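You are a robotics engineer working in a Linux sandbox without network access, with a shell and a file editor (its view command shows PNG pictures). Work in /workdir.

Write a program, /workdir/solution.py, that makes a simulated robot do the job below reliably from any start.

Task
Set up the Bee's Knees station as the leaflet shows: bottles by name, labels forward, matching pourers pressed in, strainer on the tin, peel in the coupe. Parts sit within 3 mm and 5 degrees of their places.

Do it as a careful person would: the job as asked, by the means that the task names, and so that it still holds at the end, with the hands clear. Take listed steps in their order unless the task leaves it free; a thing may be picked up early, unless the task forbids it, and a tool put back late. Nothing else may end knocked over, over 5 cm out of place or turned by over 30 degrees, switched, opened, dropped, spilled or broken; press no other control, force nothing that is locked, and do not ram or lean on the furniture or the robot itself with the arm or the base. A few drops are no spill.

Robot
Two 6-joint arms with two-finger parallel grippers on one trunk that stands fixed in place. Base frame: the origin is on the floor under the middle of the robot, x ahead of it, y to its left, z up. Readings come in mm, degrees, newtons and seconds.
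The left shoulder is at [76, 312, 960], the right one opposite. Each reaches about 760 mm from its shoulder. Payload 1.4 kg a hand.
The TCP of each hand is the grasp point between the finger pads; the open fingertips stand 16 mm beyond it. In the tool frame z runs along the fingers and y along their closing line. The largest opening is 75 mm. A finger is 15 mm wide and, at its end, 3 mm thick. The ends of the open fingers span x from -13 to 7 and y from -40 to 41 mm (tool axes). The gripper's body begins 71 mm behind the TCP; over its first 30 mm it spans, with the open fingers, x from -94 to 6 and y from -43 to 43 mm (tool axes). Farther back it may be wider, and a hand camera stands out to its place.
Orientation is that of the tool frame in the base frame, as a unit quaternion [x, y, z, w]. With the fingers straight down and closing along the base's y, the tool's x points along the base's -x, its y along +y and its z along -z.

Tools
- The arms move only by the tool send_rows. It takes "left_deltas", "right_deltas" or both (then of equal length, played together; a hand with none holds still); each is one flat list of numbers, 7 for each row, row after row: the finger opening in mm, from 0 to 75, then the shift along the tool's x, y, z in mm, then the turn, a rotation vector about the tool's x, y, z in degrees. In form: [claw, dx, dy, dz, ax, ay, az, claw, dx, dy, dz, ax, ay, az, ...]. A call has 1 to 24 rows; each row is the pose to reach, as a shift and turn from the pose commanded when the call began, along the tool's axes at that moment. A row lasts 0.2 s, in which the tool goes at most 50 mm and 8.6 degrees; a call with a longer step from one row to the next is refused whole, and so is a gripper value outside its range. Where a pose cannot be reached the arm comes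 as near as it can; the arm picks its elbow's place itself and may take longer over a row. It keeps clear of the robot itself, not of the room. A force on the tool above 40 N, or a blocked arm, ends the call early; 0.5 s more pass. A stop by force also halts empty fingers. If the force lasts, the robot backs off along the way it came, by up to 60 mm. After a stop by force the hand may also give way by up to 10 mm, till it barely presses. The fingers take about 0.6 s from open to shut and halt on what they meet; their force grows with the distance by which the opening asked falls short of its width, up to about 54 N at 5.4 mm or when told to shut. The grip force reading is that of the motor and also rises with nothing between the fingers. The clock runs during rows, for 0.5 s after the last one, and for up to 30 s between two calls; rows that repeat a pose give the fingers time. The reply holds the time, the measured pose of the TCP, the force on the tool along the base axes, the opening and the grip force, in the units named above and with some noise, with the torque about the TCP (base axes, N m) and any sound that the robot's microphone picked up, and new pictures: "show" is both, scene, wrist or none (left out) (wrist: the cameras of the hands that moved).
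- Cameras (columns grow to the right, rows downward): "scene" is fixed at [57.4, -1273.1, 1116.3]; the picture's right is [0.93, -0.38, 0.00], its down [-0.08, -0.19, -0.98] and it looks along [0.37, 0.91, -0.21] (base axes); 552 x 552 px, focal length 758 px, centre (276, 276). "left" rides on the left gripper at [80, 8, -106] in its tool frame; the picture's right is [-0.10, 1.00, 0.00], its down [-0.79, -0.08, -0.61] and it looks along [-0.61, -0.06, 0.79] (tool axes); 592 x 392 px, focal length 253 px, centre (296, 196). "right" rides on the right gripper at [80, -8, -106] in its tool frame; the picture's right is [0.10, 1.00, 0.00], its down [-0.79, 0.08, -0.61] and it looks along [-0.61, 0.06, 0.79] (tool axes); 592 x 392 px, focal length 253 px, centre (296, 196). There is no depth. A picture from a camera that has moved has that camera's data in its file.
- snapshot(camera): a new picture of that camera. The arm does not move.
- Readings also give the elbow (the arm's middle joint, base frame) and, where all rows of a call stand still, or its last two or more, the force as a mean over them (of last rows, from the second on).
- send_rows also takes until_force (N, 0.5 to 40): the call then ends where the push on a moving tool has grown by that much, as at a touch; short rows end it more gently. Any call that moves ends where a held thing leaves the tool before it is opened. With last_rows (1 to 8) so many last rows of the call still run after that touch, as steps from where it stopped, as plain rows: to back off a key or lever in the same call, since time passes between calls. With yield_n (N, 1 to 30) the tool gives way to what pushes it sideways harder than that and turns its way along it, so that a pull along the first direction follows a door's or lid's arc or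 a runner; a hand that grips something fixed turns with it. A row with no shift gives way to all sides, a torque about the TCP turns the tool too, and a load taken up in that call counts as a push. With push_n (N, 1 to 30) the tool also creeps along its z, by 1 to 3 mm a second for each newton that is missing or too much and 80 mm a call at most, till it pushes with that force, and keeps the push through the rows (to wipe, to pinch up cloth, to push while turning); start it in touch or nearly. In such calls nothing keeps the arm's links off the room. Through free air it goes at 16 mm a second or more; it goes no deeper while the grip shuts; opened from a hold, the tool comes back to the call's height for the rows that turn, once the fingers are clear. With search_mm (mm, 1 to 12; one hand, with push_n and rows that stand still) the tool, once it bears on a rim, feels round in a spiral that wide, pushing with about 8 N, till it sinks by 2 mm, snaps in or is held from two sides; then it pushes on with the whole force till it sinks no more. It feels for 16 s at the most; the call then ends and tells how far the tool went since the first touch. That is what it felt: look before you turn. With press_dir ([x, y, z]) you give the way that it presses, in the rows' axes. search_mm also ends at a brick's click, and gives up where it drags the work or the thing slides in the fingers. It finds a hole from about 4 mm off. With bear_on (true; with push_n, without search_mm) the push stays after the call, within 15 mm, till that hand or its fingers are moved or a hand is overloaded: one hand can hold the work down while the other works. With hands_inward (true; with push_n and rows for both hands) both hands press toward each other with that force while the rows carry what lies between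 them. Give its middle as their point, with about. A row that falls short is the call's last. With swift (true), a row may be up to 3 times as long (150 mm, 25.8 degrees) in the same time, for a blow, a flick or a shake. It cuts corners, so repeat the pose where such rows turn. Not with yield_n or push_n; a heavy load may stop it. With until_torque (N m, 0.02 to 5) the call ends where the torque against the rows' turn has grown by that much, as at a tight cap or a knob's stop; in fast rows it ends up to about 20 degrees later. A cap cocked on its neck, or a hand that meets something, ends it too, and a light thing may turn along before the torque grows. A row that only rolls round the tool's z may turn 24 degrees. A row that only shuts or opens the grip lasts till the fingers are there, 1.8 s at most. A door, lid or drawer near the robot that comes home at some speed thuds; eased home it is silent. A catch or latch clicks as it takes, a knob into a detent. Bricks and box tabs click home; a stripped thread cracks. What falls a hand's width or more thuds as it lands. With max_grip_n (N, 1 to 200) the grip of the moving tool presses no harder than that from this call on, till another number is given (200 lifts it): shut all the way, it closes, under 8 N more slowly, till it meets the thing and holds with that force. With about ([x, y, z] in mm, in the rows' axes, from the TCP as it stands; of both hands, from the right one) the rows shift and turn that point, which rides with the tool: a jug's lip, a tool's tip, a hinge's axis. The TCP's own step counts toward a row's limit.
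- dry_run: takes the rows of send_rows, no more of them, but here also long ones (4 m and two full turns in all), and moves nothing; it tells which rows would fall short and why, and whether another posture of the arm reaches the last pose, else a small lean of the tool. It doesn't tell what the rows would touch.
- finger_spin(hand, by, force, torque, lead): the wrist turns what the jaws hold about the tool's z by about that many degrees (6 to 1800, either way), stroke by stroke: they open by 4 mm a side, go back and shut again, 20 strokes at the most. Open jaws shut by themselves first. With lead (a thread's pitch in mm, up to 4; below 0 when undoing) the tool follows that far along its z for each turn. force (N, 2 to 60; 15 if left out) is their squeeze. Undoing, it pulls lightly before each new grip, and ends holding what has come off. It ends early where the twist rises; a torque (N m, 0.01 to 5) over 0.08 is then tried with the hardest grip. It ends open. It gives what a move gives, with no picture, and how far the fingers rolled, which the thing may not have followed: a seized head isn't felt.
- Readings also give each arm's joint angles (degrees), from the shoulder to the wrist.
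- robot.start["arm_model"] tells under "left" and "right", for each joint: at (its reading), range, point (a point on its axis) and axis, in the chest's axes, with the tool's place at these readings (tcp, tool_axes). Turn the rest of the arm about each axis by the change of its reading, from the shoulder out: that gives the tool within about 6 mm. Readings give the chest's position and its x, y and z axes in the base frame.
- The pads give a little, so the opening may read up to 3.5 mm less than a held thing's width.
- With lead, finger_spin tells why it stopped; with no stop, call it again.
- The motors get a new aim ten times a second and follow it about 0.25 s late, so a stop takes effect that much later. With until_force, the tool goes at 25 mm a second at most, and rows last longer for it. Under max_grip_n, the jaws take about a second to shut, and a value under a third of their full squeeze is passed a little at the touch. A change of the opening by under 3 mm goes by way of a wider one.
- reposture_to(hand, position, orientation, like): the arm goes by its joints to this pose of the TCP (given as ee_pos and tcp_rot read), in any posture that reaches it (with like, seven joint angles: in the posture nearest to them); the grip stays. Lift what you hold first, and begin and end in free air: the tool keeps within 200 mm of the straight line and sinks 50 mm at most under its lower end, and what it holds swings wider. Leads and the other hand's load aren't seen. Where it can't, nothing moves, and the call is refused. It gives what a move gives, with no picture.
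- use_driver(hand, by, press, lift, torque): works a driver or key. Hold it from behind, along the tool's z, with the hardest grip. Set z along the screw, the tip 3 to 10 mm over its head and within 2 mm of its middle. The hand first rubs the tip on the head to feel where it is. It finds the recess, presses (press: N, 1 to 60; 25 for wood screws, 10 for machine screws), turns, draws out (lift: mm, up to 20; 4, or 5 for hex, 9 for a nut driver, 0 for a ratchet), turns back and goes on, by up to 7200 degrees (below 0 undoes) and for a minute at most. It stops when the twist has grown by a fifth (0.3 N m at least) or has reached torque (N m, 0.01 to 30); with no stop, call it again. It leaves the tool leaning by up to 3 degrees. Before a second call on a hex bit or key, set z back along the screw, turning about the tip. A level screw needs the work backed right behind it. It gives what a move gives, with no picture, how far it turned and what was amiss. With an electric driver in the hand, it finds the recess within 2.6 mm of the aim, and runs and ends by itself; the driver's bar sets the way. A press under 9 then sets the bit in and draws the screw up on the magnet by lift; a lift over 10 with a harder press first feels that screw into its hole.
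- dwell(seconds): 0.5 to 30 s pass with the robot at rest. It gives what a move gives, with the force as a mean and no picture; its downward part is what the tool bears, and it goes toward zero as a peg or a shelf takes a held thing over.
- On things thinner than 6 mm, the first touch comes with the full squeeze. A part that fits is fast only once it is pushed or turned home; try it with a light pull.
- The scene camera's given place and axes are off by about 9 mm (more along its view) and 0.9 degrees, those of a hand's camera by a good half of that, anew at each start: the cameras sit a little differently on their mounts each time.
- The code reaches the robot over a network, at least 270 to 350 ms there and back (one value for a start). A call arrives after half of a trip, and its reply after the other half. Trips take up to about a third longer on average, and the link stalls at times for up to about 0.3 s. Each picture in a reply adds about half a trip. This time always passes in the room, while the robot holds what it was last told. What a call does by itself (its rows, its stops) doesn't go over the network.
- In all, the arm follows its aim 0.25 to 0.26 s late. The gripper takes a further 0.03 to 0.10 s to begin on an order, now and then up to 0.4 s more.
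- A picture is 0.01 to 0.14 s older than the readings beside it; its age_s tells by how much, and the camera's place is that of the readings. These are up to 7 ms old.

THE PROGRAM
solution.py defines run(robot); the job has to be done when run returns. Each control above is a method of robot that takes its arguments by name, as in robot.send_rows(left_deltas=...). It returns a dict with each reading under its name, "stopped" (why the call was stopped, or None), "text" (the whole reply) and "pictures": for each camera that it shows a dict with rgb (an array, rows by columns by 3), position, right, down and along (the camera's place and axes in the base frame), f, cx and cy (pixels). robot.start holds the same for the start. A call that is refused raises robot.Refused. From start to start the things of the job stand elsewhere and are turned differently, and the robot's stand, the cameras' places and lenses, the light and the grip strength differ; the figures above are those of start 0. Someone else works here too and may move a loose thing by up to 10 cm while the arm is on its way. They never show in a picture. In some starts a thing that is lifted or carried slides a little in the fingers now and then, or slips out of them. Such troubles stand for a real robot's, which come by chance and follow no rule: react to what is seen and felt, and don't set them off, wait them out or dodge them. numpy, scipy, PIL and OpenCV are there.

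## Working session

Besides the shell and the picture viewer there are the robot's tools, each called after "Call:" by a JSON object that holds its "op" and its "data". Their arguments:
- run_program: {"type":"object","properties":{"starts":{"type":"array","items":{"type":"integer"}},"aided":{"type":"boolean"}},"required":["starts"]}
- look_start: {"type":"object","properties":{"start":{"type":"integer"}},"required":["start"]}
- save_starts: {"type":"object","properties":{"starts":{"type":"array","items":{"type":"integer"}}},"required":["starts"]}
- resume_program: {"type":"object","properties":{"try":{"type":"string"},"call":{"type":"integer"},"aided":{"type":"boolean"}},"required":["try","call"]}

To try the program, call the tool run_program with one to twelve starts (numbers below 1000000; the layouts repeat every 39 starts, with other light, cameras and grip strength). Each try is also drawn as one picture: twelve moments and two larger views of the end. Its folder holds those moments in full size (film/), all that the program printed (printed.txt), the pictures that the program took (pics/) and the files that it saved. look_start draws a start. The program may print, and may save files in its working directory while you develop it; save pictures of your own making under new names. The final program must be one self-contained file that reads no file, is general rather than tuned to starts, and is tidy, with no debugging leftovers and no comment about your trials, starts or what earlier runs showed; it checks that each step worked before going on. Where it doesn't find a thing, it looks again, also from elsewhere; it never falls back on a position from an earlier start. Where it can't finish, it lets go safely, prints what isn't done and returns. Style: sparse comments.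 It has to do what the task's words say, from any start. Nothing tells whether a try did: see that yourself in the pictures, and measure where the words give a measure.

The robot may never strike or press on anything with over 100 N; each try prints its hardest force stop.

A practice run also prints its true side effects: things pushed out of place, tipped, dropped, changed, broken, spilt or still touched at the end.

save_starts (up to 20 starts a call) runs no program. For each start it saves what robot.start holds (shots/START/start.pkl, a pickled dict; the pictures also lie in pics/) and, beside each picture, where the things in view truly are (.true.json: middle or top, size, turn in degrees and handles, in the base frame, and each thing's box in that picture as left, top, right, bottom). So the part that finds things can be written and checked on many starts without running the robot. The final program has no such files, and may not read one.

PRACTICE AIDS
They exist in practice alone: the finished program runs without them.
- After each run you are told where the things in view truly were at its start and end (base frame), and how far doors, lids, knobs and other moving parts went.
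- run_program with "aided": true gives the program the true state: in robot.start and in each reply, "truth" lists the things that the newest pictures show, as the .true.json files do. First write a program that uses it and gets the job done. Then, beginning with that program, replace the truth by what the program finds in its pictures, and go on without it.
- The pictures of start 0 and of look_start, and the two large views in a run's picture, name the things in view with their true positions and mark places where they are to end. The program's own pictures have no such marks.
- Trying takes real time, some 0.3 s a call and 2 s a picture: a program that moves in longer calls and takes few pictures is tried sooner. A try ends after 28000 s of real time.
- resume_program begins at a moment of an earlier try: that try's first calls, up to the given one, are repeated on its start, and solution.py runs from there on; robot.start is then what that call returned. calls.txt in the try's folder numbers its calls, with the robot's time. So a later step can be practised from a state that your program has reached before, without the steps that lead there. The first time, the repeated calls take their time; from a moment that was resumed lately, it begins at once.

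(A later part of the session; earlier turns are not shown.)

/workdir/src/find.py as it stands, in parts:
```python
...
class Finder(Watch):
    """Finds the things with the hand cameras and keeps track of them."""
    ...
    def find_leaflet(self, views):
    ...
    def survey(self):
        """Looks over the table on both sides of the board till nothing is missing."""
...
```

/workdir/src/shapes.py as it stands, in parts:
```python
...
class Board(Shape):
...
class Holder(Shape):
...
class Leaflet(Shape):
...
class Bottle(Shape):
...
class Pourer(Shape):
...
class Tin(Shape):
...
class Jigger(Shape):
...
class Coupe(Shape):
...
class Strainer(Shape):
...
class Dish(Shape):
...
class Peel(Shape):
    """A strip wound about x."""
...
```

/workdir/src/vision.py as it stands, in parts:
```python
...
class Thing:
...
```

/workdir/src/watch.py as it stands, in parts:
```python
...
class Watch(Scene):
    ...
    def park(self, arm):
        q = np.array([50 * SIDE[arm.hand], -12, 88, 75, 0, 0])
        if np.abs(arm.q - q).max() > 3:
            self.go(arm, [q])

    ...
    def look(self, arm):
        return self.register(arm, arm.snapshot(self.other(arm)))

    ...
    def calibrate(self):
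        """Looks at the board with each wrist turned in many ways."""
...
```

```bash
cd /workdir && cat src/arm.py src/scene.py
```

```text
from body import *
# ---------------------------------------------------------------- driving an arm

Shot = namedtuple("Shot", "hand q play load mount width spheres picture")


def to_chart(q):
    """Joint angles with the wrist's replaced by heading, bank and tilt: lines in these keep a load upright."""
    wrist = np.stack([q[..., 1:4].sum(-1) - 180, q[..., 4], q[..., 5]], -1)
    return np.concatenate([q[..., :3], Rot.from_euler("YXZ", wrist, True).as_euler("ZXY", True)], -1)


def from_chart(u):
    q = np.concatenate([u[..., :3], Rot.from_euler("ZXY", u[..., 3:], True).as_euler("YXZ", True)], -1)
    q[..., 3] += 180 - q[..., 1] - q[..., 2]
    return q


class Arm:
    """Poses given to and taken from an arm are true ones; joint angles are as the motors read them."""
    STIFFNESS = np.array([80.0, 80.0, 80.0, 40.0, 10.0, 10.0]) * RAD

    def __init__(self, robot, hand, calibration):
        self.robot, self.hand, self.calibration = robot, hand, calibration
        self.command = self.reading(robot.start)
        self.given_mount = inv(self.command) @ camera_pose(robot.start["pictures"][hand])
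        self.q = ik(hand, self.command)[0]
        self.width, self.claw = robot.start[hand + "_grip_width"], 75.0
        self.lag, self.play, self.adrift = np.zeros(6), 0.0, False
        self.held, self.hold, self.load = None, None, 0.0
        self.target = self.tool()

    def reading(self, reply):
        return pose(reply[self.hand + "_ee_pos"], Rot.from_quat(reply[self.hand + "_tcp_rot"]).as_matrix())

    def read(self, reply):
        q = ik(self.hand, self.reading(reply))[0]
        self.play = np.clip(self.play + (q[0] - self.q[0]) / 0.11, -1, 1)
        self.q, self.width = q, reply[self.hand + "_grip_width"]

    def tool(self, q=None):
        return self.calibration.tool(self.hand, self.q if q is None else q, self.play, self.load)

    def mount(self):
        return self.given_mount @ self.calibration.mount(self.hand)

    def solve(self, T, passes=3):
        q, room = ik(self.hand, T)
        for _ in range(passes):
            q, room = ik(self.hand, links(self.hand, q)[-1] @ inv(self.tool(q)) @ T)
        return q, room

    def spheres(self):
        return np.column_stack(arm_spheres(self.hand, self.q, self.tool(), self.width))

    def give(self, q, point, force):
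        """How far the joints must be told to go beyond q for a point of the tool to push with a force."""
        p = (links(self.hand, q + 0.01 * np.eye(7, 6, -1))[-1] @ np.append(point, 1.0))[:, :3]
        return (p[1:] - p[0]) @ force * 0.1 / RAD / self.STIFFNESS

    def send(self, path, **options):
        centre = apply(self.hold, self.held.shape.middle) if self.held else np.zeros(3)
        path = [q + self.give(q, centre, 9.81 * self.load * UP) for q in path] if self.load else path
        poses = links(self.hand, np.array(path))[-1]
        steps = inv(self.command) @ poses
        rows = np.c_[np.full(len(steps), self.claw), steps[:, :3, 3], logrot(steps[:, :3, :3])]
        try:
            reply = self.robot.send_rows(**{self.hand + "_deltas": rows.ravel().tolist()}, **options)
        except self.robot.Refused as refusal:
            raise Trouble(f"a move was refused: {refusal}") from None
        self.read(reply)
        self.command = poses[-1]
        if self.held:
            self.held.pose = self.tool() @ self.hold
        fault = reply["stopped"] or next((key for key in reply if "out of reach" in key), None)
        if fault:
            self.command, self.target, self.lag, self.adrift = self.reading(reply), self.tool(), np.zeros(6), True
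            raise Trouble(f"the {self.hand} arm stopped: {fault}")

    def travel(self, nodes):
        """Goes through free air, from node to node of a route."""
        if self.adrift:
            try:
                self.read(self.robot.reposture_to(hand=self.hand, position=self.command[:3, 3].tolist(),
                                                  orientation=Rot.from_matrix(self.command[:3, :3]).as_quat().tolist()))
                self.adrift = False
            except self.robot.Refused:
                pass
        shift, turn = (24.0, 6.0) if self.held else (38.0, 7.5)
        for a, b in zip(nodes, nodes[1:]):
            poses = links(self.hand, from_chart(np.linspace(a, b, 31)))[-1]
            steps = offset(poses[:-1], poses[1:])
            done = np.r_[0, np.maximum(norm(steps[:, :3]) / shift, norm(steps[:, 3:]) / turn).cumsum()]
            ends = np.linspace(0, done[-1], int(done[-1] / 20) + 2)
            for begin, end in zip(ends, ends[1:]):
                rows = np.arange(int(end - begin) + 4) + 1
                speed = np.minimum(np.minimum(rows, rows[::-1]) / 4, 1)
                share = np.interp(begin + (end - begin) * speed.cumsum() / speed.sum(), done, np.linspace(0, 1, 31))
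                self.send(from_chart(a + np.outer(share, b - a)))
        self.lag, self.target = np.zeros(6), self.tool(from_chart(nodes[-1]))

    def step(self, T, learn=(1, 1, 1, 1, 1, 1), point=(0, 0, 0), push=0.0):
        """Goes straight to T and learns how the soft joints lag; returns how far a point of the tool is from its aim."""
        way = offset(self.target, T)
        rows = int(max(norm(way[:3]) / 10, norm(way[3:]) / 3)) + 1
        q, room = self.solve(nudge(self.target, np.outer(np.arange(1, rows + 1) / rows, way)))
        if room[-1] < -1:
            raise Trouble(f"the {self.hand} arm cannot reach")
        self.send(q + self.lag + self.give(q[-1], point, -push * UP))
        self.target, tool = T, self.tool()
        miss = offset(tool @ pose(point), T @ pose(point))
        wanted = self.solve(nudge(tool @ pose(point), miss * learn) @ inv(pose(point)))[0]
        self.lag = np.clip(self.lag + 0.7 * (wanted - self.q), -2.0, 2.0)
        note("   step", T[:3, 3], "miss", miss, "lag", self.lag, "push", push, FORCE.get(self.hand))
        return miss

    def glide(self, T, within=0.7, point=(0, 0, 0)):
        for _ in range(7):
            miss = self.step(T, point=point)
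            if norm(miss * (1, 1, 0.5, 0.7, 0.7, 0.4)) < within:
                return
        if norm(miss[:3]) > within + 3:
            raise Trouble(f"the {self.hand} hand is held up")

    def set_claw(self, opening, **options):
        self.claw = opening
        rows = [float(opening), 0, 0, 0, 0, 0, 0] * 3
        self.read(self.robot.send_rows(**{self.hand + "_deltas": rows}, **options))

    def snapshot(self, other):
        reply = self.robot.dwell(seconds=0.5)
        self.read(reply)
        picture = self.robot.snapshot(camera=self.hand)["pictures"][self.hand]
        mount = inv(self.reading(reply)) @ camera_pose(picture)
        return Shot(self.hand, self.q, self.play, self.load, mount, self.width, other.spheres(), picture)
from arm import *
# ---------------------------------------------------------------- planning

FAR = 40.0
TURNS = pose(R=rot("z", np.arange(0, 360, 10)))


def backed(T, distance):
    """A grasp drawn back, half upward and half along the fingers."""
    return pose(distance * unit(UP - T[..., :3, 2])) @ T


class Scene:
    """The things on the table as far as they are known, and where the arms can go among them."""
    TRUNK, MAST = ((0, 0, 400), (160, 420, 460)), 45.0
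    SPAN, WALL = 640.0, 110.0

    def __init__(self, arms, things):
        self.arms, self.things = arms, {thing.name: thing for thing in things}
        self.floor, self.front, self.outline = TABLE + Bottle.HEIGHT, 520.0, np.zeros((0, 2))

    def other(self, arm):
        return next(a for a in self.arms if a is not arm)

    def known(self, *but):
        return [t for t in self.things.values() if t.pose is not None and t not in but]

    def over_table(self, points):
        p = apply(inv(self.things["leaflet"].pose), points)
        return (np.abs(p[..., 0]) < self.SPAN - 110) & (p[..., 1] > -460)

    def gaps(self, points, radii, things, floor):
        gap = points[..., 2] - floor
        leaflet, flat = self.things["leaflet"].pose, points.reshape(-1, 3)
        if leaflet is None:
            gap = np.minimum(gap, self.front - points[..., 0])
        else:
            p = apply(inv(leaflet), points)
            gap = np.minimum(gap, np.minimum(self.WALL - p[..., 1], np.maximum(self.SPAN - np.abs(p[..., 0]), p[..., 2] - 180)))
        low, high = flat.min(0), flat.max(0)
        for thing in things:
            if box_gap(thing.middle(), (low + high) / 2, (high - low) / 2) < norm(thing.shape.half) + FAR + np.max(radii):
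                gap = np.minimum(gap, thing.gap(points, FAR + radii))
        return np.minimum(gap - radii, FAR)

    def clearance(self, arm, q, tool, width, things, carrying=False):
        """The centres and radii of the arm's spheres and of its load's, and the room around each."""
        points, radii = arm_spheres(arm.hand, q, tool, width)
        upper_arm = list(zip(np.moveaxis(points, -2, 0), radii))[-6:]
        points, radii = points[..., :-6, :], radii[:-6]
        outer = np.arange(len(radii)) < HAND + 5
        if carrying:
            skin = apply(tool @ arm.hold, arm.held.shape.skin())
            n = skin.shape[-2]
            points, radii, outer = np.concatenate([points, skin], -2), np.r_[radii, [2.0] * n], np.r_[outer, [True] * n]
        trunk = np.minimum(box_gap(points, *self.TRUNK), norm(points[..., :2]) - self.MAST)
        for centre, radius in upper_arm:
            trunk = np.minimum(trunk, norm(points - centre[..., None, :]) - radius)
        return points, radii, np.minimum(self.gaps(points, radii, things, self.floor), np.where(outer, trunk - radii, FAR))

    def room_to_move(self, arm, q, width):
        points, radii, gap = self.clearance(arm, q, arm.tool(q), width, self.known(arm.held), arm.held is not None)
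        other = self.other(arm).spheres()[2 * len(FINGER):]
        apart = distance.cdist(points.reshape(-1, 3), other[:, :3]) - other[:, 3]
        return points, np.minimum(gap, apart.min(1).reshape(gap.shape) - radii - 15)

    def route(self, arm, goal):
        """Nodes of a free way to the joint angles goal; edges are tried as the shortest way needs them."""
        ends, width = np.array([arm.q, goal]), arm.width if arm.held else arm.claw
        end_points, end_gaps = self.room_to_move(arm, ends, width)
        low, high = np.minimum(LOW + 1, ends.min(0) - 0.1), np.maximum(HIGH - 1, ends.max(0) + 0.1)
        a, b = to_chart(ends)

        def free(u, margin):
            q = from_chart(u)
            points, gap = self.room_to_move(arm, q, width)
            needed = (end_gaps[:, None] - 2 + margin / 120 * norm(points - end_points[:, None])).min(0)
            return (gap >= np.minimum(needed, margin)).all(1) & ((q > low) & (q < high)).all(1)

        for margin, n in ((24, 0), (24, 150), (16, 300), (9, 400)):
            wrist = 0 if arm.held else 15
            extra = a + np.outer(RNG.uniform(-0.5, 1.5, n).clip(0, 1), b - a)
            extra += RNG.normal((0, -18, -8, 0, 0, 0), (18, 16, 20, 20, wrist, wrist), (n, 6)) * RNG.uniform(0.2, 1.3, (n, 1))
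            nodes = np.vstack([a, b, extra[free(extra, margin)][:70] if n else extra])
            tips = links(arm.hand, from_chart(nodes))[-1][:, :3, 3]
            length = distance.cdist(tips, tips) + 2 * distance.cdist(nodes[:, 3:], nodes[:, 3:])
            cost, tried = length + 60, set()
            while len(tried) < 250:
                before = csgraph.dijkstra(cost, indices=1, return_predecessors=True)[1]
                if before[0] < 0:
                    break
                way = [0]
                while way[-1] != 1:
                    way.append(before[way[-1]])
                for i, j in zip(way, way[1:]):
                    if (i, j) not in tried:
                        tried.add((i, j))
                        if not free(np.linspace(nodes[i], nodes[j], int(length[i, j] / 14) + 3), margin).all():
                            cost[i, j] = cost[j, i] = np.inf
                            break
                else:
                    note("  route", arm.hand, margin, len(way), len(tried))
                    return nodes[way]
        raise Trouble(f"the {arm.hand} arm has no free way")

    def vantage(self, arm, points, reach, dislike, ignore=(), worth=None):
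        """Joint angles, best first, from which the hand's camera sees the points from about that far."""
        worth = np.full(len(points), 2.5 / len(points)) if worth is None else worth
        n, centre = 5000, worth @ points / worth.sum()
        heading = bearing(centre - shoulder(arm.hand)) + RNG.uniform(-110, 110, n)
        R = aim(heading, RNG.uniform(-30, 70, n), RNG.normal(0, 22, n))
        far = RNG.uniform(0, 1.0, n)
        ray = unit(np.c_[RNG.uniform(-0.65, 0.65, n), RNG.uniform(-0.55, -0.1, n), np.ones(n)])
        T = pose(centre, R) @ pose(-apply(arm.mount(), ray * reach * np.exp(far)[:, None]))
        q, room = arm.solve(T, 1)
        q, cameras, far = q[room > 3], T[room > 3] @ arm.mount(), far[room > 3]
        x, y, z = np.moveaxis(apply(inv(cameras), points), -1, 0)
        framed = (np.abs(x) < 1.1 * z) & (y > -0.74 * z) & (y < np.minimum(np.abs(x) - 0.15 * z, 0.4 * z))
        cost = far + dislike(unit(cameras[:, :3, 3] - centre), q) + np.abs(q - arm.q).max(1) / 600 - framed @ worth
        order = np.argsort(cost)[:700]
        if len(order):
            order = order[self.room_to_move(arm, q[order], 0.0)[1].min(1) > 25][:60]
        if not len(order):
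            raise Trouble(f"the {arm.hand} camera has no place to look from")
        things, spheres = self.known(*ignore), self.other(arm).spheres()
        for i in order:
            cost[i] += (framed[i] & ~in_sight(points, cameras[i, :3, 3], spheres, things)) @ worth
        return q[order[np.argsort(cost[order])]]

    def ease(self, arm, thing, T, opening):
        """The cost of taking or leaving a thing with the tool at poses T; infinite where that cannot be done."""
        cost, things = np.zeros(len(T)), self.known(thing)
        cost[(T[:, 2, 2] > 0.1) | (ik(arm.hand, T)[1] < -6)] = np.inf
        shape = thing.shape
        for poses in (T, backed(T, shape.approach), raised(T, shape.lift), backed(T, shape.approach / 3)):
            alive = np.flatnonzero(cost < np.inf)
            if len(alive):
                q, room = arm.solve(poses[alive], 1)
                gap = self.clearance(arm, q, poses[alive], opening, things)[2]
                gap = np.minimum(np.minimum(gap[:, :TIPS].min(1) + 8.5, gap[:, TIPS:2 * len(FINGER)].min(1) + 4),
                                 gap[:, 2 * len(FINGER):].min(1))
                cost[alive] += np.where((room > 3) & (gap > 8), 1.5 * np.exp(-gap.clip(0) / 8) + 0.7 * np.exp(-room.clip(0) / 6), np.inf)
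        return cost

    def grasp_costs(self, thing, places):
        """The cost of each arm's each grasp for the thing at each of some places."""
        columns = []
        for grasps, opening, _, _ in thing.shape.grasps():
            T = (places[:, None] @ grasps).reshape(-1, 4, 4)
            key = np.round(T.reshape(-1, 16) @ np.sin(np.arange(1.0, 17) ** 2), 6)
            _, first, again = np.unique(key, return_index=True, return_inverse=True)
            columns.append([self.ease(arm, thing, T[first], opening)[again].reshape(len(places), -1) for arm in self.arms])
        return np.concatenate(columns, 2).swapaxes(0, 1).reshape(len(places), -1)

    def free_spots(self, thing):
        """Places on the table, among the things that stand on it, where a thing can be set down."""
        feet = np.vstack([apply(t.pose, t.shape.skin())[:, :2] for t in self.known()] + [self.outline])
        self.outline = cv2.convexHull(feet.astype(np.float32))[:, 0]
        low, high = self.outline.min(0), self.outline.max(0)
        spots = np.column_stack(grid(np.arange(low[0], high[0], 20), np.arange(low[1], high[1], 20), TABLE + 5))
        inside = np.array([cv2.pointPolygonTest(self.outline, (float(x), float(y)), True) for x, y, _ in spots])
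        room = np.min([t.gap(spots, 0) for t in self.known(thing)], 0) - thing.shape.half[1]
        room = np.minimum(np.minimum(room, inside + 10), 60) - norm(spots[:, :2] - (400, 0)) / 40
        kept = []
        for i in np.argsort(-room)[:(room > 10).sum()]:
            if all(norm(spots[i] - other) > 70 for other in kept):
                kept.append(spots[i])
        return [pose(spot - 5 * UP) for spot in kept[:30]]

    def stops(self, thing):
        """Groups of poses, with a cost, at which a thing can wait for another grasp."""
        spots = [(T, 0.0) for T in self.free_spots(thing)]
        holder, others = self.things["holder"], self.known(thing)
        if isinstance(thing.shape, Pourer):
            spots = [(T, 6.0) for T, _ in spots]
            if holder.pose is not None:
                spots += [(holder.pose @ pose([0, y, Holder.SEAT]), 0.0) for y in Holder.HOLES]
                others.remove(holder)
        for spot, cost in spots:
            places = spot @ TURNS
            skin = apply(places, thing.shape.skin())
            places = places[np.min([t.gap(skin, FAR).min(1) for t in others], 0) > 12]
            if len(places):
                yield places, cost

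    def next_move(self, thing, goals, shunned):
        """The arm, the grasp and the place of the first of at most three moves that bring a thing to a goal."""
        own = np.tile(np.concatenate([cost for _, _, _, cost in thing.shape.grasps()]), 2)
        start = self.grasp_costs(thing, thing.pose[None])[0] + own + shunned
        places, table = goals, self.grasp_costs(thing, goals)
        stops = list(self.stops(thing)) if (start + table).min() > 5 else []
        if stops:
            between, end = np.vstack([p for p, _ in stops]), table
            there = np.vstack([self.grasp_costs(thing, p) + cost / 2 for p, cost in stops])
            a, b, via = thing.pose[:3, 3], goals[0, :3, 3], between[:, :3, 3]
            toll = 4 + (norm(via - a) + norm(via - b) - norm(a - b) + 0.3 * norm(via - b)) / 400
            for _ in range(2):
                table = np.vstack([end, there + ((there + own + table.min(0)).min(1) + toll)[:, None]])
            places = np.vstack([goals, between])
        place, choice = np.unravel_index((start + table).argmin(), table.shape)
        note(" plan", thing.name, "cost", (start + table)[place, choice], start[choice], table[place, choice])
        if (start + table)[place, choice] == np.inf:
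            raise Trouble(f"no grasp takes the {thing.name} to its place")
        grasps = [(G, opening, width) for family, opening, width, _ in thing.shape.grasps() for G in family]
        return self.arms[choice // len(grasps)], grasps[choice % len(grasps)], places[place], place < len(goals), choice
```

```bash
cd /workdir && cat src/watch.py src/find.py
```

```text
from scene import *
# ---------------------------------------------------------------- looking


class Watch(Scene):
    """Takes pictures with the hand cameras and places them by the board."""

    def __init__(self, robot, things):
        self.calibration = Calibration()
        super().__init__([Arm(robot, hand, self.calibration) for hand in SIDE], things)
        self.board = self.things["board"]

    def go(self, arm, choices):
        for q in choices[:3]:
            try:
                nodes = self.route(arm, q)
            except Trouble:
                continue
            return arm.travel(nodes)
        raise Trouble(f"the {arm.hand} arm has no free way")

    def park(self, arm):
        q = np.array([50 * SIDE[arm.hand], -12, 88, 75, 0, 0])
        if np.abs(arm.q - q).max() > 3:
            self.go(arm, [q])

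    def develop(self, arm, shot):
        """Makes a view of a picture, and gives with it the terms of the calibration."""
        T, H, S = self.calibration.camera(shot)
        finger = FINGER_HULL + (0, shot.width / 2, 0)
        own = [apply(inv(arm.mount()), hull) for hull in (finger, finger * (1, -1, 1), PALM_HULL)]
        return View(shot.picture, T, np.zeros((6, 6)), own, shot.spheres), H, S

    def register(self, arm, shot):
        """Places a picture by the board, where that is in it, and learns the arm's errors from it."""
        view, H, S = self.develop(arm, shot)
        fit = Fit(self.board.shape, self.board.pose, S, [view], self.known(self.board))
        miss = offset(self.board.pose, fit.pose)
        view.on_board = fit.seen > 40 and fit.quality > 0.35 and miss @ np.linalg.solve(S, miss) < 36
        note("  look", arm.hand, "board", fit.seen, fit.quality, np.sqrt(miss @ np.linalg.solve(S, miss)), miss)
        if view.on_board:
            self.calibration.learn(H, S, fit.pose, fit.cov)
            shift = self.calibration.board() @ inv(self.board.pose)
            for thing in self.known():
                if thing is self.board or self.board.gap(thing.pose[None, :3, 3] * (1, 1, 0) + (0, 0, TABLE + 5), -99) < 0:
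                    thing.pose = shift @ thing.pose
            view.pose, S = self.board.pose @ inv(fit.pose) @ view.pose, fit.cov
        L = lever(view.pose[:3, 3] - self.board.pose[:3, 3])
        view.cov = L @ S @ L.T
        return view

    def look(self, arm):
        return self.register(arm, arm.snapshot(self.other(arm)))

    def look_at(self, arm, *wish, **details):
        arm.claw = 0.0
        self.go(arm, self.vantage(arm, *wish, **details))
        return arm.snapshot(self.other(arm))

    def find_board(self, arm):
        guesses = np.column_stack(grid(np.arange(250, 640, 55), np.arange(-275, 280, 55), TABLE))
        guesses = guesses[np.argsort(norm(guesses - (430, 0, TABLE)))]
        for x, y, tilt in ((360, 110, 10), (380, 20, 25), (290, 170, 4)):
            arm.claw = 0.0
            self.go(arm, [arm.solve(pose([x, y * SIDE[arm.hand], 1020], aim(-10 * SIDE[arm.hand], tilt)))[0]])
            shot = arm.snapshot(self.other(arm))
            view = self.develop(arm, shot)[0]
            for guess in pose(guesses, rot("z", -90)):
                fit = Fit(self.board.shape, guess, spread(20, 20, 12, 2.5, 2.5, 7), [view], self.known(self.board))
                if fit.seen > 90 and fit.quality > 0.45:
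                    self.calibration.move_board(fit.pose)
                    self.board.pose = self.calibration.board()
                    self.calibration.learn(*self.calibration.camera(shot)[1:], fit.pose, fit.cov + spread(2, 2, 2, 0.3, 0.3, 0.3))
                    self.board.pose = self.calibration.board()
                    self.front = self.board.pose[0, 3] + 200
                    return
        raise Trouble("the board is not to be seen")

    def find_fingers(self, arm, pictures):
        """Learns the camera's mount from the outline of the shut fingers."""
        part = self.calibration.part[arm.hand]
        T, H = inv(arm.mount()), np.zeros((6, len(self.calibration.x)))
        H[:, part.start:part.start + 6] = -lever(T[:3, 3])
        S = H @ self.calibration.P @ H.T + spread(0.2, 0.2, 0.2, 0.2, 0.2, 0.2)
        fit = Fit(ShutFingers(), T, S, [View(p, np.eye(4), np.zeros((6, 6)), [], np.zeros((0, 4))) for p in pictures])
        note("  fingers", fit.quality, offset(T, fit.pose))
        if fit.quality > 0.3:
            self.calibration.learn(H, S, nudge(self.calibration.board(), offset(T, fit.pose)), fit.cov)

    def calibrate(self):
        """Looks at the board with each wrist turned in many ways."""
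        corners, shots = np.column_stack(grid((-110, 0, 110), (-70, 0, 70), Board.TOP)), {}
        for arm in self.arms:
            self.park(self.other(arm))
            if self.board.pose is None:
                self.find_board(arm)
            shots[arm], postures = [], [arm.q]

            def dislike(toward, q):
                return 2 * np.maximum(0.7 - toward[:, 2], 0) - distance.cdist(q, postures).min(1) / 70

            while len(shots[arm]) < 7:
                if len(postures) > 14:
                    raise Trouble(f"the {arm.hand} arm could not be calibrated")
                shot = self.look_at(arm, apply(self.board.pose, corners), 260, dislike, [self.board])
                postures.append(arm.q)
                if self.register(arm, shot).on_board:
                    shots[arm].append(shot)
        # A second pass starts from errors that are nearly right, where the filter's linear terms hold.
        self.calibration.forget()
        for arm in self.arms:
            self.find_fingers(arm, [shot.picture for shot in shots[arm]])
            for shot in shots[arm]:
                self.register(arm, shot)
        self.calibration.anchor()
        return [self.register(arm, shot) for arm in self.arms for shot in shots[arm]]

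    def scan(self, arm, cells, count):
        """Views that between them show each of some points from several sides."""
        self.park(self.other(arm))
        views, need = [], np.ones(len(cells))
        for _ in range(count):
            used = unit(np.array([view.pose[:3, 3] for view in views] + [(0, 0, 0)]) - need @ cells / need.sum())

            def dislike(toward, q):
                return -3 * np.minimum(toward[:, 2], 0.8) - distance.cdist(toward, used).min(1).clip(0, 0.5)

            views.append(self.register(arm, self.look_at(arm, cells, 230, dislike, worth=4 * need / need.sum())))
            need[views[-1].shows(cells, self.known()) & (norm(cells - views[-1].pose[:3, 3]) < 500)] *= 0.5
        return views
from watch import *
# ---------------------------------------------------------------- finding things

CELL = 2.5


def outline_votes(views, corner, size, z):
    """Edges that the views see in a level plane, as complex numbers of twice their normal's angle."""
    votes, count = 0.0, 2.0
    for view in views:
        image, seen = (view.from_above(a, corner - CELL / 4, CELL / 2, 2 * size, z) for a in (view.image, view.open))
        gx, gy = (cv2.Sobel(image, -1, k, 1 - k, scale=1 / 8) for k in (0, 1))
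        xx, yy, xy = (cv2.transform(a * b, np.ones((1, 3))) for a, b in ((gx, gx), (gy, gy), (gx, gy)))
        votes += cv2.resize(np.dstack([xx - yy, 2 * xy]) * (seen / (xx + yy + 50))[..., None], size[::-1])
        count += seen[::2, ::2]
    return cv2.GaussianBlur(votes, (0, 0), 0.6) @ (1, 1j) / np.sqrt(count)


def peaks(score, count):
    tops = np.argwhere((score == ndimage.maximum_filter(score, 9)) & (score > 0))
    return [tuple(top) for top in tops[np.argsort(-score[tuple(tops.T)])[:count]]]


def outline_guesses(shape, views, corner, size, level):
    P, _, out = shape.outline
    votes = np.fft.fft2(outline_votes(views, corner, size, level + P[0, 2]))
    yaws = np.arange(0, shape.period, 6) if np.ptp(norm(P)) > 1 else [0]
    scores = []
    for yaw in yaws:
        stamp, cells = np.zeros(votes.shape, complex), np.int32(np.round(P @ rot("z", yaw).T / CELL))
        np.add.at(stamp, (cells[:, 0], cells[:, 1]), np.exp(2j * (bearing(out) + yaw) * RAD))
        scores.append(np.fft.ifft2(votes * np.fft.fft2(stamp).conj()).real)
    best = np.argmax(scores, 0)
    return [pose([*corner + CELL * np.array(at), level], rot("z", yaws[best[at]])) for at in peaks(np.max(scores, 0), 40)]


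def colour_guesses(shape, views, corner, size, level):
    (wanted, full), blur, zs, score = shape.colour, shape.half[1] / 3, level + np.arange(12, 45, 5), 0.0
    for view in views:
        hue, saturation, value = cv2.split(cv2.cvtColor(view.image / 255, cv2.COLOR_RGB2HSV))
        like = np.exp(-((hue - wanted) * full ** 2 / 4.5) ** 4) * (saturation > 0.62 * full) * (value > 0.12)
        blob = (cv2.GaussianBlur(like, (0, 0), blur) - cv2.blur(like, (int(16 * blur),) * 2) - 0.12) * view.open
        score += np.dstack([view.from_above(blob, corner, CELL, size, z) for z in zs])
    return [pose(np.r_[corner + (CELL * i, CELL * j), zs[k]] - shape.spot) for i, j, k in peaks(score - 0.2, 40)]


def tint(view, T, patch, ground, things):
    """The colour of a patch against that of another, as log ratios of red to green and of green to blue."""
    logs = []
    for points in (apply(T, patch), apply(T, ground)):
        seen = view.shows(points, things)
        if seen.mean() < 0.6:
            return None
        logs.append(np.log(np.median(view.colours(points[seen]), 0) + 5))
    return np.diff(logs[1] - logs[0])


def tumbled(n):
    """Turns that tip a thing evenly every way, as far as onto its side."""
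    k, spin = grid(np.arange(n), np.arange(0, 360, 90))
    return rot("z", k * 137.5) @ rot("y", np.arccos(0.97 - 1.2 * k / n) / RAD) @ rot("z", spin)


class Finder(Watch):
    """Finds the things with the hand cameras and keeps track of them."""
    SURE, DOUBT = 0.31, 0.18

    def best_views(self, thing, T, views, count=4):
        skin, others = apply(T, thing.shape.skin()[::2]), self.known(thing)
        worth = np.array([v.shows(skin, others).mean() ** 2 / norm(v.pose[:3, 3] - skin.mean(0)) for v in views])
        return [views[i] for i in np.argsort(-worth)[:count] if worth[i] > 0.2 * worth.max()]

    def vacant(self, thing, T):
        core = apply(T, [thing.shape.middle, (0, 0, 6)] if thing.shape.outline else [thing.shape.spot])
        return self.over_table(core).all() and self.gaps(core, 0.0, self.known(thing), TABLE).min() > 2

    def trials(self, thing, guess, views):
        """Fits from a guess, for the ways in which the thing may be turned there."""
        shape, others = thing.shape, self.known(thing)
        if shape.outline:
            turn = 0 if shape.round else 12 if isinstance(shape, Bottle) else 4
            for yaw in (0, 30, 60) if isinstance(shape, Bottle) else (0,):
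                yield Fit(shape, guess @ pose(R=rot("z", yaw)), spread(3, 3, 0.7, 0.3, 0.3, turn), views, others)
            return
        spot, shifts = pose(shape.spot), RNG.normal(size=(150, 6)) * (2, 2, 3, 0, 0, 0)
        ways = [(rot("z", np.arange(0, shape.period, 30)), (1.5, 1.5, 15), 2)]
        ways += [(tumbled(70), (12, 12, 12), 6)] if isinstance(shape, Pourer) else []
        for turns, sigmas, count in ways:
            poses = guess @ spot @ pose(R=turns) @ inv(spot)
            traces = ([Trace(view, shape, T, np.zeros((6, 6)), (), 14) for view in views[:3]] for T in poses)
            scores = [np.max(sum(t.agreement(shifts, 1.5) for t in group if len(t.weight))) for group in traces]
            for T in poses[np.argsort(scores)[::-1][:count]]:
                L = lever(T[:3, 3] - apply(T, shape.spot))
                cov = L @ spread(2.5, 2.5, 4, *sigmas) @ L.T
                fit = Fit(shape, Fit(shape, T, cov, views, others).pose, cov, views, others)
                yield fit
                if fit.quality > 0.42 and fit.completeness() > 0.2:
                    return

    def close_views(self, arm, thing, T, count, reach=170, steep=0.5):
        """Views of a thing at T from different sides."""
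        points, views = apply(T, thing.shape.skin()[::2]), []

        def dislike(toward, q):
            used = unit(np.array([view.pose[:3, 3] for view in views] + [-1e4 * UP]) - points.mean(0))
            return 3 * np.maximum(steep - toward[:, 2], 0) - distance.cdist(toward, used).min(1).clip(0, 0.9)

        for _ in range(count):
            views.append(self.register(arm, self.look_at(arm, points, reach, dislike, [thing])))
        return views

    def nearest_arm(self, point):
        arm = self.arms[int(point[1] < 0)]
        self.park(self.other(arm))
        return arm

    def search(self, thing, views, centre, reach, level=TABLE, count=1):
        """Fits of a thing that stands at a level within reach of a centre. Doubtful ones get a closer look."""
        area = centre[:2] - reach, np.int32(np.multiply(reach, 2 / CELL))
        guesses = (outline_guesses if thing.shape.outline else colour_guesses)(thing.shape, views, *area, level)
        fits = []
        for guess in [T for T in guesses if self.vacant(thing, T)][:count + 4]:
            if len(fits) == count or any(norm(offset(guess, f.pose)[:3]) < 45 for f in fits):
                continue
            for again in (False, True):
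                fit = max(self.trials(thing, guess, self.best_views(thing, guess, views)), key=lambda f: f.evidence)
                note("  search", thing.name, fit.pose[:3, 3], yaw_of(fit.pose), lean_of(fit.pose), "q", fit.quality, fit.completeness(), fit.evidence, fit.seen, len(fit.traces))
                if fit.quality > self.SURE and fit.completeness() > self.DOUBT and len(fit.traces) > 2:
                    fits.append(fit)
                    break
                if again or fit.quality + fit.completeness() < 2.2 * self.DOUBT:
                    break
                views += self.close_views(self.nearest_arm(guess[:3, 3]), thing, fit.pose, 3)
        return fits

    def find_leaflet(self, views):
        leaflet = self.things["leaflet"]
        guesses = self.board.pose @ pose(np.column_stack(grid(np.arange(-120, 121, 60), 230, 0)))
        fits = [Fit(leaflet.shape, T, spread(15, 25, 0.5, 0.2, 0.2, 4), views, [self.board]) for T in guesses]
        fit = max(fits, key=lambda f: f.evidence)
        note("  leaflet", [(round(f.evidence), round(f.quality, 2)) for f in fits])
        if fit.quality < 0.4:
            raise Trouble("the leaflet is not to be seen")
        leaflet.pose = fit.pose

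    def read_label(self, thing, views):
        """Weighs which face of a bottle bears its label, and turns the bottle's frame to suit."""
        shape, others = thing.shape, self.known(thing)
        band, paper = (np.column_stack(grid(np.arange(-14, 15, 4), -shape.FACE, z)) for z in ((59, 62, 66, 70), (34, 40, 46, 52)))
        for k, view in itertools.product(range(4), views):
            T = thing.pose @ TURNS[9 * k]
            if unit(apply(inv(T), view.pose[:3, 3]) - band.mean(0))[1] < -0.25:
                seen = tint(view, T, band, paper, others)
                if seen is not None:
                    shape.faces[k] += np.clip((norm(seen) - norm(seen - shape.ink)) / norm(shape.ink) * 2 + 0.4, -1, 2)
        k = shape.faces.argmax()
        thing.pose, shape.faces = thing.pose @ TURNS[9 * k], np.roll(shape.faces, -k).clip(-3, 4)

    def name_bottles(self, bottles, fits, views):
        liquid, table = np.vstack([ring(8, z, 8)[0] for z in (10, 25, 40)]), ring(55, 0)[0]
        misfit = np.zeros((len(fits), len(bottles)))
        for row, fit in zip(misfit, fits):
            tints = [t for t in (tint(trace.view, fit.pose, liquid, table, self.known()) for trace in fit.traces) if t is not None]
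            row += [norm(np.mean(tints, 0) - b.shape.liquid) if tints else 0.1 for b in bottles]
        note("  bottles", misfit.round(2).tolist())
        for i, j in zip(*linear_sum_assignment(misfit)):
            bottles[j].pose = fits[i].pose
        for bottle in bottles:
            if bottle.pose is not None:
                self.read_label(bottle, views)

    def find(self, things, views, *where):
        bottles = [t for t in things if isinstance(t.shape, Bottle)]
        for thing in things:
            if thing not in bottles:
                thing.pose = next((fit.pose for fit in self.search(thing, views, *where)), None)
        if bottles:
            for bottle in bottles:
                bottle.shape.faces[:] = 0
            self.name_bottles(bottles, self.search(bottles[0], views, *where, count=len(bottles)), views)

    def missing(self):
        return [thing for thing in self.things.values() if thing.pose is None]

    def survey(self):
        """Looks over the table on both sides of the board till nothing is missing."""
        views, frame = [], self.things["leaflet"].pose
        for _ in range(3):
            for arm in self.arms[::-1]:
                cells = grid(-np.arange(150, 460, 60) * SIDE[arm.hand], np.arange(-360, 61, 60), (10, 150))
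                cells = apply(frame, np.column_stack(cells))
                views = views[-20:] + self.scan(arm, cells[self.gaps(cells, 0.0, self.known(), 0.0) > 15], 7)
            self.find(self.missing(), views, apply(frame, (0, -170, 0)), (320, 600))
            if not self.missing():
                self.floor = TABLE
                return
        raise Trouble(f"the {self.missing()[0].name} is not to be found")
```

```bash
cd /workdir && cat src/dev.py src/devnote.py src/x_scan.py tools/build.py tools/simplan.py tools/dbg.py tools/ed.py tools/ov.py tools/pm.py tools/stiff.py tools/tfind.py /tmp/crop.py; ls runs | tail -30; cat start0/pics/000_scene.true.json 2>/dev/null | head -50
```

```text
# development helpers: logging of views, truth and notes
import pickle,time,os,sys,traceback
import devnote
class Spy:
    def __init__(s,robot):
        s.r=robot;s.start=robot.start;s.Refused=robot.Refused;s.n=0;s.truth={};s.calls=[];s.see(robot.start)
    def see(s,r):
        for t in r.get('truth') or []: s.truth[t['name']]=dict(t,n=s.n)
        for h in ('left','right'): devnote.FORCE[h]=r.get(h+'_wrist_force')
        for p in (r.get('pictures') or {}).values(): p['n']=s.n;p['truth']=dict(s.truth)
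    def __getattr__(s,k):
        def f(**kw):
            r=getattr(s.r,k)(**kw);s.n+=1;s.see(r)
            s.calls.append((s.n,k,kw,{a:b for a,b in r.items() if a not in('pictures','text')}))
            odd={a:b for a,b in r.items() if a not in s.start and 'mean force' not in a and 'joints allow' not in a and a not in('text','truth','stopped','taken')}
            if odd or r.get('stopped'): note('  REPLY',s.n,r.get('stopped'),odd)
            return r
        return f
VIEWS=[]
def _patch():
    old=Watch.register
    def register(self,arm,shot):
        picture=shot.picture;note('  pic',picture['n'])
        v=old(self,arm,shot);cv2.imwrite('view%d.png'%picture['n'],v.rgb[:,:,::-1]);v.n=picture['n'];v.hand=arm.hand
        VIEWS[:]=[d for d in VIEWS if d['n']!=v.n]
        VIEWS.append(dict(n=v.n,f=v.f,centre=v.centre,hand=arm.hand,pose=v.pose,cov=v.cov,spheres=v.spheres,open=np.packbits(v.open),shot=tuple(shot[:6]),truth=picture['truth'],on_board=v.on_board,
            est={t.name:t.pose for t in self.known()},held=[a.held and a.held.name for a in self.arms],tools=[a.tool() for a in self.arms],widths=[a.width for a in self.arms]))
        return v
    Watch.register=register
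_patch()
def run(robot):
    devnote.OUT[0]=open('notes.txt','w');spy=Spy(robot);t0=time.time()
    try: main(spy)
    except Exception:
        note(traceback.format_exc());print(traceback.format_exc()[-400:])
    pickle.dump((VIEWS,spy.calls),open('log.pkl','wb'))
    print('real',round(time.time()-t0),'cpu',round(time.process_time()),'calls',spy.n,'pics',len(VIEWS))
import numpy as _np
_np.set_printoptions(suppress=True,linewidth=200,precision=1)
FORCE={}
OUT=[None]
def note(*a):
    if OUT[0]: print(*[round(float(x),2) if isinstance(x,(float,_np.floating)) else x for x in a],file=OUT[0],flush=True)
def main(robot):
    w=Finder(robot,[Thing('board',Board()),Thing('leaflet',Leaflet())])
    w.find_leaflet(w.calibrate())
    for arm in w.arms[::-1]:
        cells = grid(np.arange(-150, 271, 70), np.arange(190, 481, 70) * SIDE[arm.hand], (10, 130))
        w.scan(arm, w.board.pose[:3,3] + np.column_stack(cells), 8)
# build.py final | build.py dev [extra.py ...]
import sys,re,os
mods=[m for m in 'geo shapes vision body arm scene watch find station'.split() if os.path.exists(f'/workdir/src/{m}.py')]
final=sys.argv[1]=='final';out=[]
for m in mods:
    s=open(f'/workdir/src/{m}.py').read()
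    s=re.sub(r'^from (%s) import \*\n'%'|'.join(mods),'',s,flags=re.M)
    if final: s=re.sub(r'^(from devnote import \*| *note\(.*)\n','',s,flags=re.M)
    out.append(s.strip('\n'))
s='\n\n\n'.join(out)+'\n'
if not final:
    s='import os,sys;os.environ["OPENBLAS_NUM_THREADS"]="1";sys.path.insert(0,"/workdir/src")\n'+s.replace('def run(robot)','def main(robot)')+open('/workdir/src/dev.py').read()
    for f in sys.argv[2:]: s+='\n'+open(f).read()
open('/workdir/solution.py','w').write(s);compile(s,'solution.py','exec');print(len(s.split('\n')),'lines')
# offline: plan every transfer of each layout from the truth
import sys,json;sys.path.insert(0,'/workdir/tools')
from dbg import *
from scene import *
class R: pass
def layout(s):
    th={}
    for c in ['scene','left','right']:
        for t in json.load(open(f'/workdir/shots/{s}/pics/000_{c}.true.json'))['things']:
            n=NAMES.get(t['name']) or ('leaflet' if t['name']=='station leaflet' else None)
            if n: th[n]=Thing(n,shape_of(n),true_pose(t))
    if 'leaflet' not in th: th['leaflet']=Thing('leaflet',Leaflet(),th['board'].pose@pose([0,225,0]))
    if 'holder' not in th: th['holder']=Thing('holder',Holder(),raised(th['green pourer'].pose,-6) if 'green pourer' in th else None)
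    if 'peel' in th: th['dish']=Thing('dish',Dish(),pose([*th['peel'].pose[:2,3],TABLE]))
    return th
def goals(th):
    B=th['board'].pose;g={}
    for n,x in zip(('gin','lemon','honey'),Board.COLUMNS): g[n+' bottle']=(B@pose([x,56,10]))[None]
    for n,x in zip(('green','yellow','orange'),Board.COLUMNS): g[n+' pourer']=(B@pose([x,56,162]))[None]
    g['tin']=B@pose([-95,-50,10])@TURNS;g['strainer']=(B@pose([-95,-50,120],rot('z',180)))[None]
    g['jigger']=B@pose([0,-50,10])@TURNS;g['coupe']=B@pose([95,-50,10])@TURNS;g['peel']=B@pose([95,-50,82])@TURNS[::18]
    return g
if __name__=='__main__':
  for s in map(int,sys.argv[1:]):
    r=R();r.start=pickle.load(open(f'/workdir/shots/{s}/start.pkl','rb'));cal=Calibration();th=layout(s)
    sc=Scene([Arm(r,h,cal) for h in SIDE],th.values());sc.floor=TABLE;sc.free_spots(th['board']);o=[];t0=time.time()
    for n,g in goals(th).items():
        if n not in th: continue
        w=n[:2]+n.split()[-1][0]*(' ' in n)+':'
        for k in range(5):
            try: arm,(G,op,wd),P,fin,ch=sc.next_move(th[n],g,0)
            except Trouble as e: w+='FAIL';break
            w+=arm.hand[0].upper()+'%d'%round(180-lean_of(G));th[n].pose=P
            if fin: break
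        o.append(w)
    print(s,round(time.time()-t0),' '.join(o),flush=True)
import sys,pickle,time
sys.path.insert(0,'/workdir/src');sys.path.insert(0,'/workdir/tools')
from body import *
from mont import mont
np.set_printoptions(suppress=True,linewidth=200,precision=2)
def meas(r,h): return pose(r[h+'_ee_pos'],Rot.from_quat(r[h+'_tcp_rot']).as_matrix())
def draw(view,items,k=1,box=None,size=None,gam=.75,flip=True,things=(),mask=False,text=None):
    "items: (shape,T)"
    if box=='auto':
        s,T=items[0];uv=view.project(apply(T,np.stack(grid(*zip(*s.bounds)),1)));c=(uv.min(0)+uv.max(0))/2;h=min((uv.max(0)-uv.min(0)).max()/2+3,260)
        box=(c[0]-h,c[1]-h);k=size/2/h;W=H=size
    else: box=(0,0);W,H=int(592*k),int(392*k)
    M=np.array([[k,0,-k*box[0]],[0,k,-k*box[1]]],float)
    if flip: M=-M+[[0,0,W-1],[0,0,H-1]]
    src=(255*(view.rgb[:,:,::-1]/255.)**gam).astype(np.uint8)
    if mask: src[...,2][view.open==0]|=64
    im=cv2.warpAffine(src,M,(W,H),flags=cv2.INTER_CUBIC)
    for s,T in items:
        t=Trace(view,s,T,np.zeros((6,6)),[o for o in things if o.shape is not s],4)
        if not len(t.weight): continue
        at,tr=t.match(np.zeros(6),.5)
        for u,w in zip(t.uv,tr/t.weight):
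            p=np.int32(np.round(M@np.r_[u,1]))
            cv2.rectangle(im,tuple(p),tuple(p+(k>1.6)),(0,255,0) if w>.3 else (0,0,255),-1)
    if text: cv2.putText(im,text,(3,12),0,.4,(255,0,255),1)
    return im
def own_hulls(mount,w):
    f=FINGER_HULL+(0,w/2,0)
    return [apply(inv(mount),h) for h in (f,f*(1,-1,1),PALM_HULL)]
NOS=np.zeros((0,4))
NAMES={'station board':'board','gin service bottle':'gin bottle','lemon service bottle':'lemon bottle','honey service bottle':'honey bottle','gold shaking tin':'tin','gold strainer':'strainer','gold jigger':'jigger','service coupe':'coupe','lemon peel curl':'peel','green pourer':'green pourer','yellow pourer':'yellow pourer','orange pourer':'orange pourer','pourer holder':'holder','peel dish':'dish','station leaflet':'leaflet'}
def shape_of(n):
    if 'bottle' in n:
        b=Bottle(*dict(gin=((-0.35,0.14),(-0.03,-0.05)),lemon=((0.11,0.9),(-0.05,0.2)),honey=((0.41,0.25),(0.13,0.07)))[n.split()[0]]);b.faces[0]=5;return b
    if 'pourer' in n: return Pourer(*dict(green=(158,.4),yellow=(50,.7),orange=(16,.6))[n.split()[0]])
    return globals()[n.split()[-1].capitalize()]()
def true_pose(t):
    n=NAMES.get(t['name'],'leaflet');R=rot('z',t['yaw'])
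    off={'pourer':(-1,0,41.5),'strainer':(37,0,6),'peel':(0,0,8)}.get(n.split()[-1],(0,0,t['size'][2]/2))
    return pose(t['centre']-R@off,R)
def load_views(run):
    V,tr=pickle.load(open(f'v/views_{run}.pkl','rb'))
    for v in V: v.image=cv2.GaussianBlur(v.rgb.astype(np.float32),(0,0),.6)
    th={}
    for t in tr:
        n=NAMES.get(t['name']) or ('leaflet' if 'leaflet' in t['name'] and abs(t['centre'][1])<300 else None)
        if n: th[n]=Thing(n,shape_of(n),true_pose(t))
    return V,th

def load_run(run):
    "views and true things of a dev run"
    D,calls=pickle.load(open(f'/workdir/runs/{run}/log.pkl','rb'));V=[]
    for d in sorted(D,key=lambda d:d['n']):
        v=View.__new__(View);v.__dict__.update(d);v.rgb=cv2.imread(f'/workdir/runs/{run}/view{d["n"]}.png')[:,:,::-1].copy()
        v.open=np.unpackbits(d['open']).reshape(392,592);v.image=cv2.GaussianBlur(v.rgb.astype(np.float32),(0,0),.6)
        if 'f' not in d:
            import glob,json
            j=json.load(open(sorted(f for f in glob.glob(f'/workdir/runs/{run}/pics/*_{v.hand}.json'))[0]));j=j.get('camera',j)
            v.f,v.centre=j['f'],np.array([j['cx'],j['cy']])-.5
        V.append(v)
    return V,calls
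def true_things(truth):
    return {NAMES[k]:Thing(NAMES[k],shape_of(NAMES[k]),true_pose(t)) for k,t in truth.items() if k in NAMES}
class Ed:
    def __init__(s,m): s.f=m if '/' in m else f'/workdir/src/{m}.py';s.s=open(s.f).read()
    def __enter__(s): return s
    def __call__(s,a,b):
        assert s.s.count(a)==1,(s.s.count(a),a)
        s.s=s.s.replace(a,b)
    def span(s,a,b,new):
        i=s.s.index(a);j=s.s.index(b,i+1) if b else len(s.s);s.s=s.s[:i]+new+s.s[j:]
    def __exit__(s,t,*a):
        if t is None: open(s.f,'w').write(s.s)
import sys;sys.path.insert(0,'/workdir/tools')
from prep import *
ims=[];C={}
for a in sys.argv[2:]:
    run,n=a.split(':');run=run if 'start' in run else '010_start'+run
    if run not in C: C[run]=prep(run)
    V,th=C[run];t=th[[k for k in th if n in k][0]];oth=[o for o in th.values() if o is not t];f=t.fit
    tr=sorted(f.traces,key=lambda r:norm(r.view.pose[:3,3]-t.middle())/r.weight.sum()**.5)[:int(sys.argv[1])]
    ims+=[draw(r.view,[(t.shape,f.pose)],box='auto',size=400,things=oth) for r in tr]
cv2.imwrite('v/a.png',mont(ims,4))
# usage: pm.py out ncols scale rot file...
import sys,cv2,numpy as np
sys.path.insert(0,'/workdir/tools')
from mont import mont
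out,n,sc,rt=sys.argv[1],int(sys.argv[2]),float(sys.argv[3]),int(sys.argv[4])
ims=[]
for f in sys.argv[5:]:
    im=cv2.imread(f)
    if rt: im=im[::-1,::-1].copy()
    im=cv2.resize(im,None,fx=sc,fy=sc,interpolation=cv2.INTER_CUBIC if sc>1 else cv2.INTER_AREA)
    cv2.putText(im,f.split('/')[-1][:-4],(5,15),0,0.5,(0,255,0),1)
    ims.append(im)
H=max(i.shape[0] for i in ims);W=max(i.shape[1] for i in ims)
ims=[cv2.copyMakeBorder(i,0,H-i.shape[0],0,W-i.shape[1],0) for i in ims]
cv2.imwrite(out,mont(ims,n))
import sys;sys.path.insert(0,'/workdir/tools')
from dbg import *
def joint_data(run):
    D,calls=pickle.load(open(f'/workdir/runs/{run}/log.pkl','rb'));s=int(run.split('start')[1])
    st=pickle.load(open(f'/workdir/shots/{s}/start.pkl','rb'));cmd={h:meas(st,h) for h in SIDE};out=[]
    for n,k,kw,r in calls:
        for h in SIDE:
            if h+'_deltas' in kw:
                d=np.array(kw[h+'_deltas'][-6:]);cmd[h]=cmd[h]@pose(d[:3],rotvec(d[3:]))
                q=ik(h,meas(r,h))[0];qc=ik(h,cmd[h])[0];T=links(h,q+.01*np.eye(7,6,-1))[-1];J=offset(T[0],T[1:])*100
                tau=J[:,:3]@r[h+'_wrist_force']/1000/RAD+J[:,3:]@r[h+'_moment'];out.append(np.r_[qc-q,tau,n])
                if r['stopped']: cmd[h]=meas(r,h)
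    return np.array(out)
if __name__=='__main__':
  for run in sys.argv[1:]:
    A=joint_data(run)
    print(run,[('%.1f'%(np.polyfit(A[:,j]*RAD,A[:,6+j],1)[0]),'%.2f'%np.corrcoef(A[:,j],A[:,6+j])[0,1]) for j in range(6)],np.percentile(A[:,:6],10,axis=0),np.percentile(A[:,:6],90,axis=0))
import os,sys;os.environ["OPENBLAS_NUM_THREADS"]="1";sys.path.insert(0,'/workdir/tools')
from dbg import *
from find import *
import devnote
cv2.setNumThreads(1)
ORDER='board,leaflet,holder,tin,jigger,strainer,dish,coupe,gin bottle,lemon bottle,honey bottle,green pourer,yellow pourer,orange pourer,peel'.split(',')
for run in sys.argv[1:]:
    run=run if 'start' in run else '010_start'+run
    devnote.OUT[0]=open(f'/tmp/find_{run}.txt','w')
    V,_=load_run(run);V=V[:30];tr=true_things(V[-1].truth);B=V[-1].est['board']@inv(tr['board'].pose)
    F=Finder.__new__(Finder);Scene.__init__(F,[],[Thing(n,shape_of(n)) for n in ORDER]);F.board=F.things['board'];F.board.pose=V[-1].est['board'];F.floor=TABLE
    F.close_views=lambda a,t,*x:print('    closer look',t.name) or [];F.nearest_arm=lambda p:0
    t0=time.time();F.find_leaflet(V[:14]);t1=time.time()
    F.find(list(F.things.values())[2:],V[14:],F.board.pose[:2,3]+(50,0),(320,600));print(run,'%.1f %.1f'%(t1-t0,time.time()-t1))
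    for n,t in F.things.items():
        if n not in tr: continue
        if t.pose is None: print('   ',n,'MISSING');continue
        T=B@tr[n].pose;e=t.middle()-apply(T,t.shape.middle);y=0 if t.shape.round else wrap(yaw_of(t.pose)-yaw_of(T),360 if 'bottle' in n else t.shape.period)
        if norm(e)>6 or abs(y)>5 or lean_of(t.pose)>5 or 'bottle' in n and t.shape.faces[0]<1: print('   ',n,e,round(y),round(lean_of(t.pose)),getattr(t.shape,'faces',''))
import sys;sys.path.insert(0,'/workdir/tools')
from prep import *
ims=[]
for a in sys.argv[2:]:
    run,n=a.split(':');run=run if 'start' in run else '010_start'+run
    V,_=load_run(run);th=true_things(V[-1].truth);B=V[-1].est['board']@inv(th['board'].pose)
    t=th[[k for k in th if n in k][0]];c=apply(B,t.middle())
    for v in sorted(V,key=lambda v:norm(v.pose[:3,3]-c)+1e3*(not v.shows(c[None])[0]))[:int(sys.argv[1])]:
        u=v.project(c);h=norm(t.shape.half)*1.5*v.f/apply(inv(v.pose),c)[2];k=200/h
        ims.append(cv2.warpAffine(v.rgb[:,:,::-1],np.array([[-k,0,200+k*u[0]],[0,-k,200+k*u[1]]]),(400,400),flags=cv2.INTER_CUBIC))
cv2.imwrite('v/a.png',mont(ims,4))
005_start4
005_start8
006_start36
006_start5
007_start0
008_start10
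008_start5
009_start10
010_start12
010_start15
010_start18
010_start19
010_start21
010_start22
010_start30
010_start31
010_start5
010_start9
011_start9
012_start0
013_start0
014_start0
015_start10
015_start16
015_start19
015_start21
015_start26
015_start9
016_start19
016_start9
```

View /workdir/start0/pics/000_scene.png

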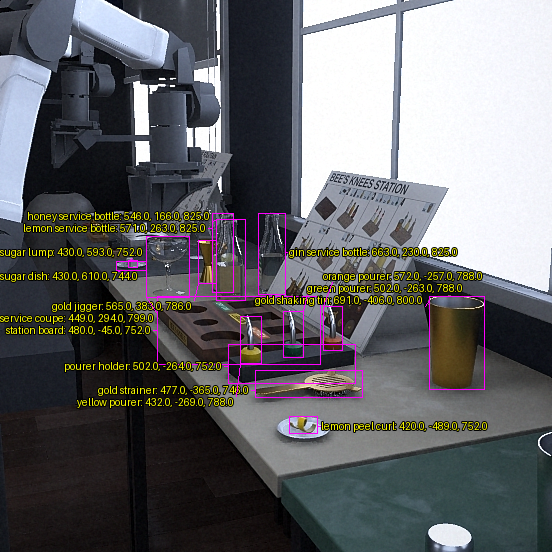

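View /workdir/start0/pics/000_right.png

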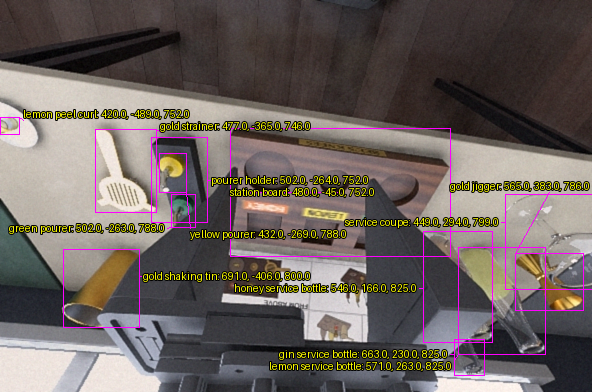

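```bash
cd /workdir && ls v | head -50; cat > src/station.py <<'EOF'
from find import *
# ---------------------------------------------------------------- the job


def parts():
    shapes = {
        "board": Board(), "leaflet": Leaflet(), "holder": Holder(), "tin": Tin(), "jigger": Jigger(),
        "strainer": Strainer(), "dish": Dish(), "coupe": Coupe(),
        "gin bottle": Bottle((-0.35, 0.14), (-0.03, -0.05)), "lemon bottle": Bottle((0.11, 0.9), (-0.05, 0.2)),
        "honey bottle": Bottle((0.41, 0.25), (0.13, 0.07)),
        "green pourer": Pourer(158, 0.4), "yellow pourer": Pourer(50, 0.7), "orange pourer": Pourer(16, 0.6), "peel": Peel()}
    return [Thing(name, shape) for name, shape in shapes.items()]
EOF
cat > src/x_survey.py <<'EOF'
def main(robot):
    w=Finder(robot,parts())
    w.find_leaflet(w.calibrate())
    w.survey()
    for arm in w.arms: w.park(arm)
    w.look(w.arms[0])
EOF
python tools/build.py dev src/x_survey.py
```

```text
a.png
b.png
cal36.pkl
cal5.pkl
fits.pkl
o1
o2
trunk.pkl
views_005_start0.pkl
views_005_start25.pkl
views_005_start4.pkl
views_005_start8.pkl
views_006_start36.pkl
views_006_start5.pkl
1632 lines
```

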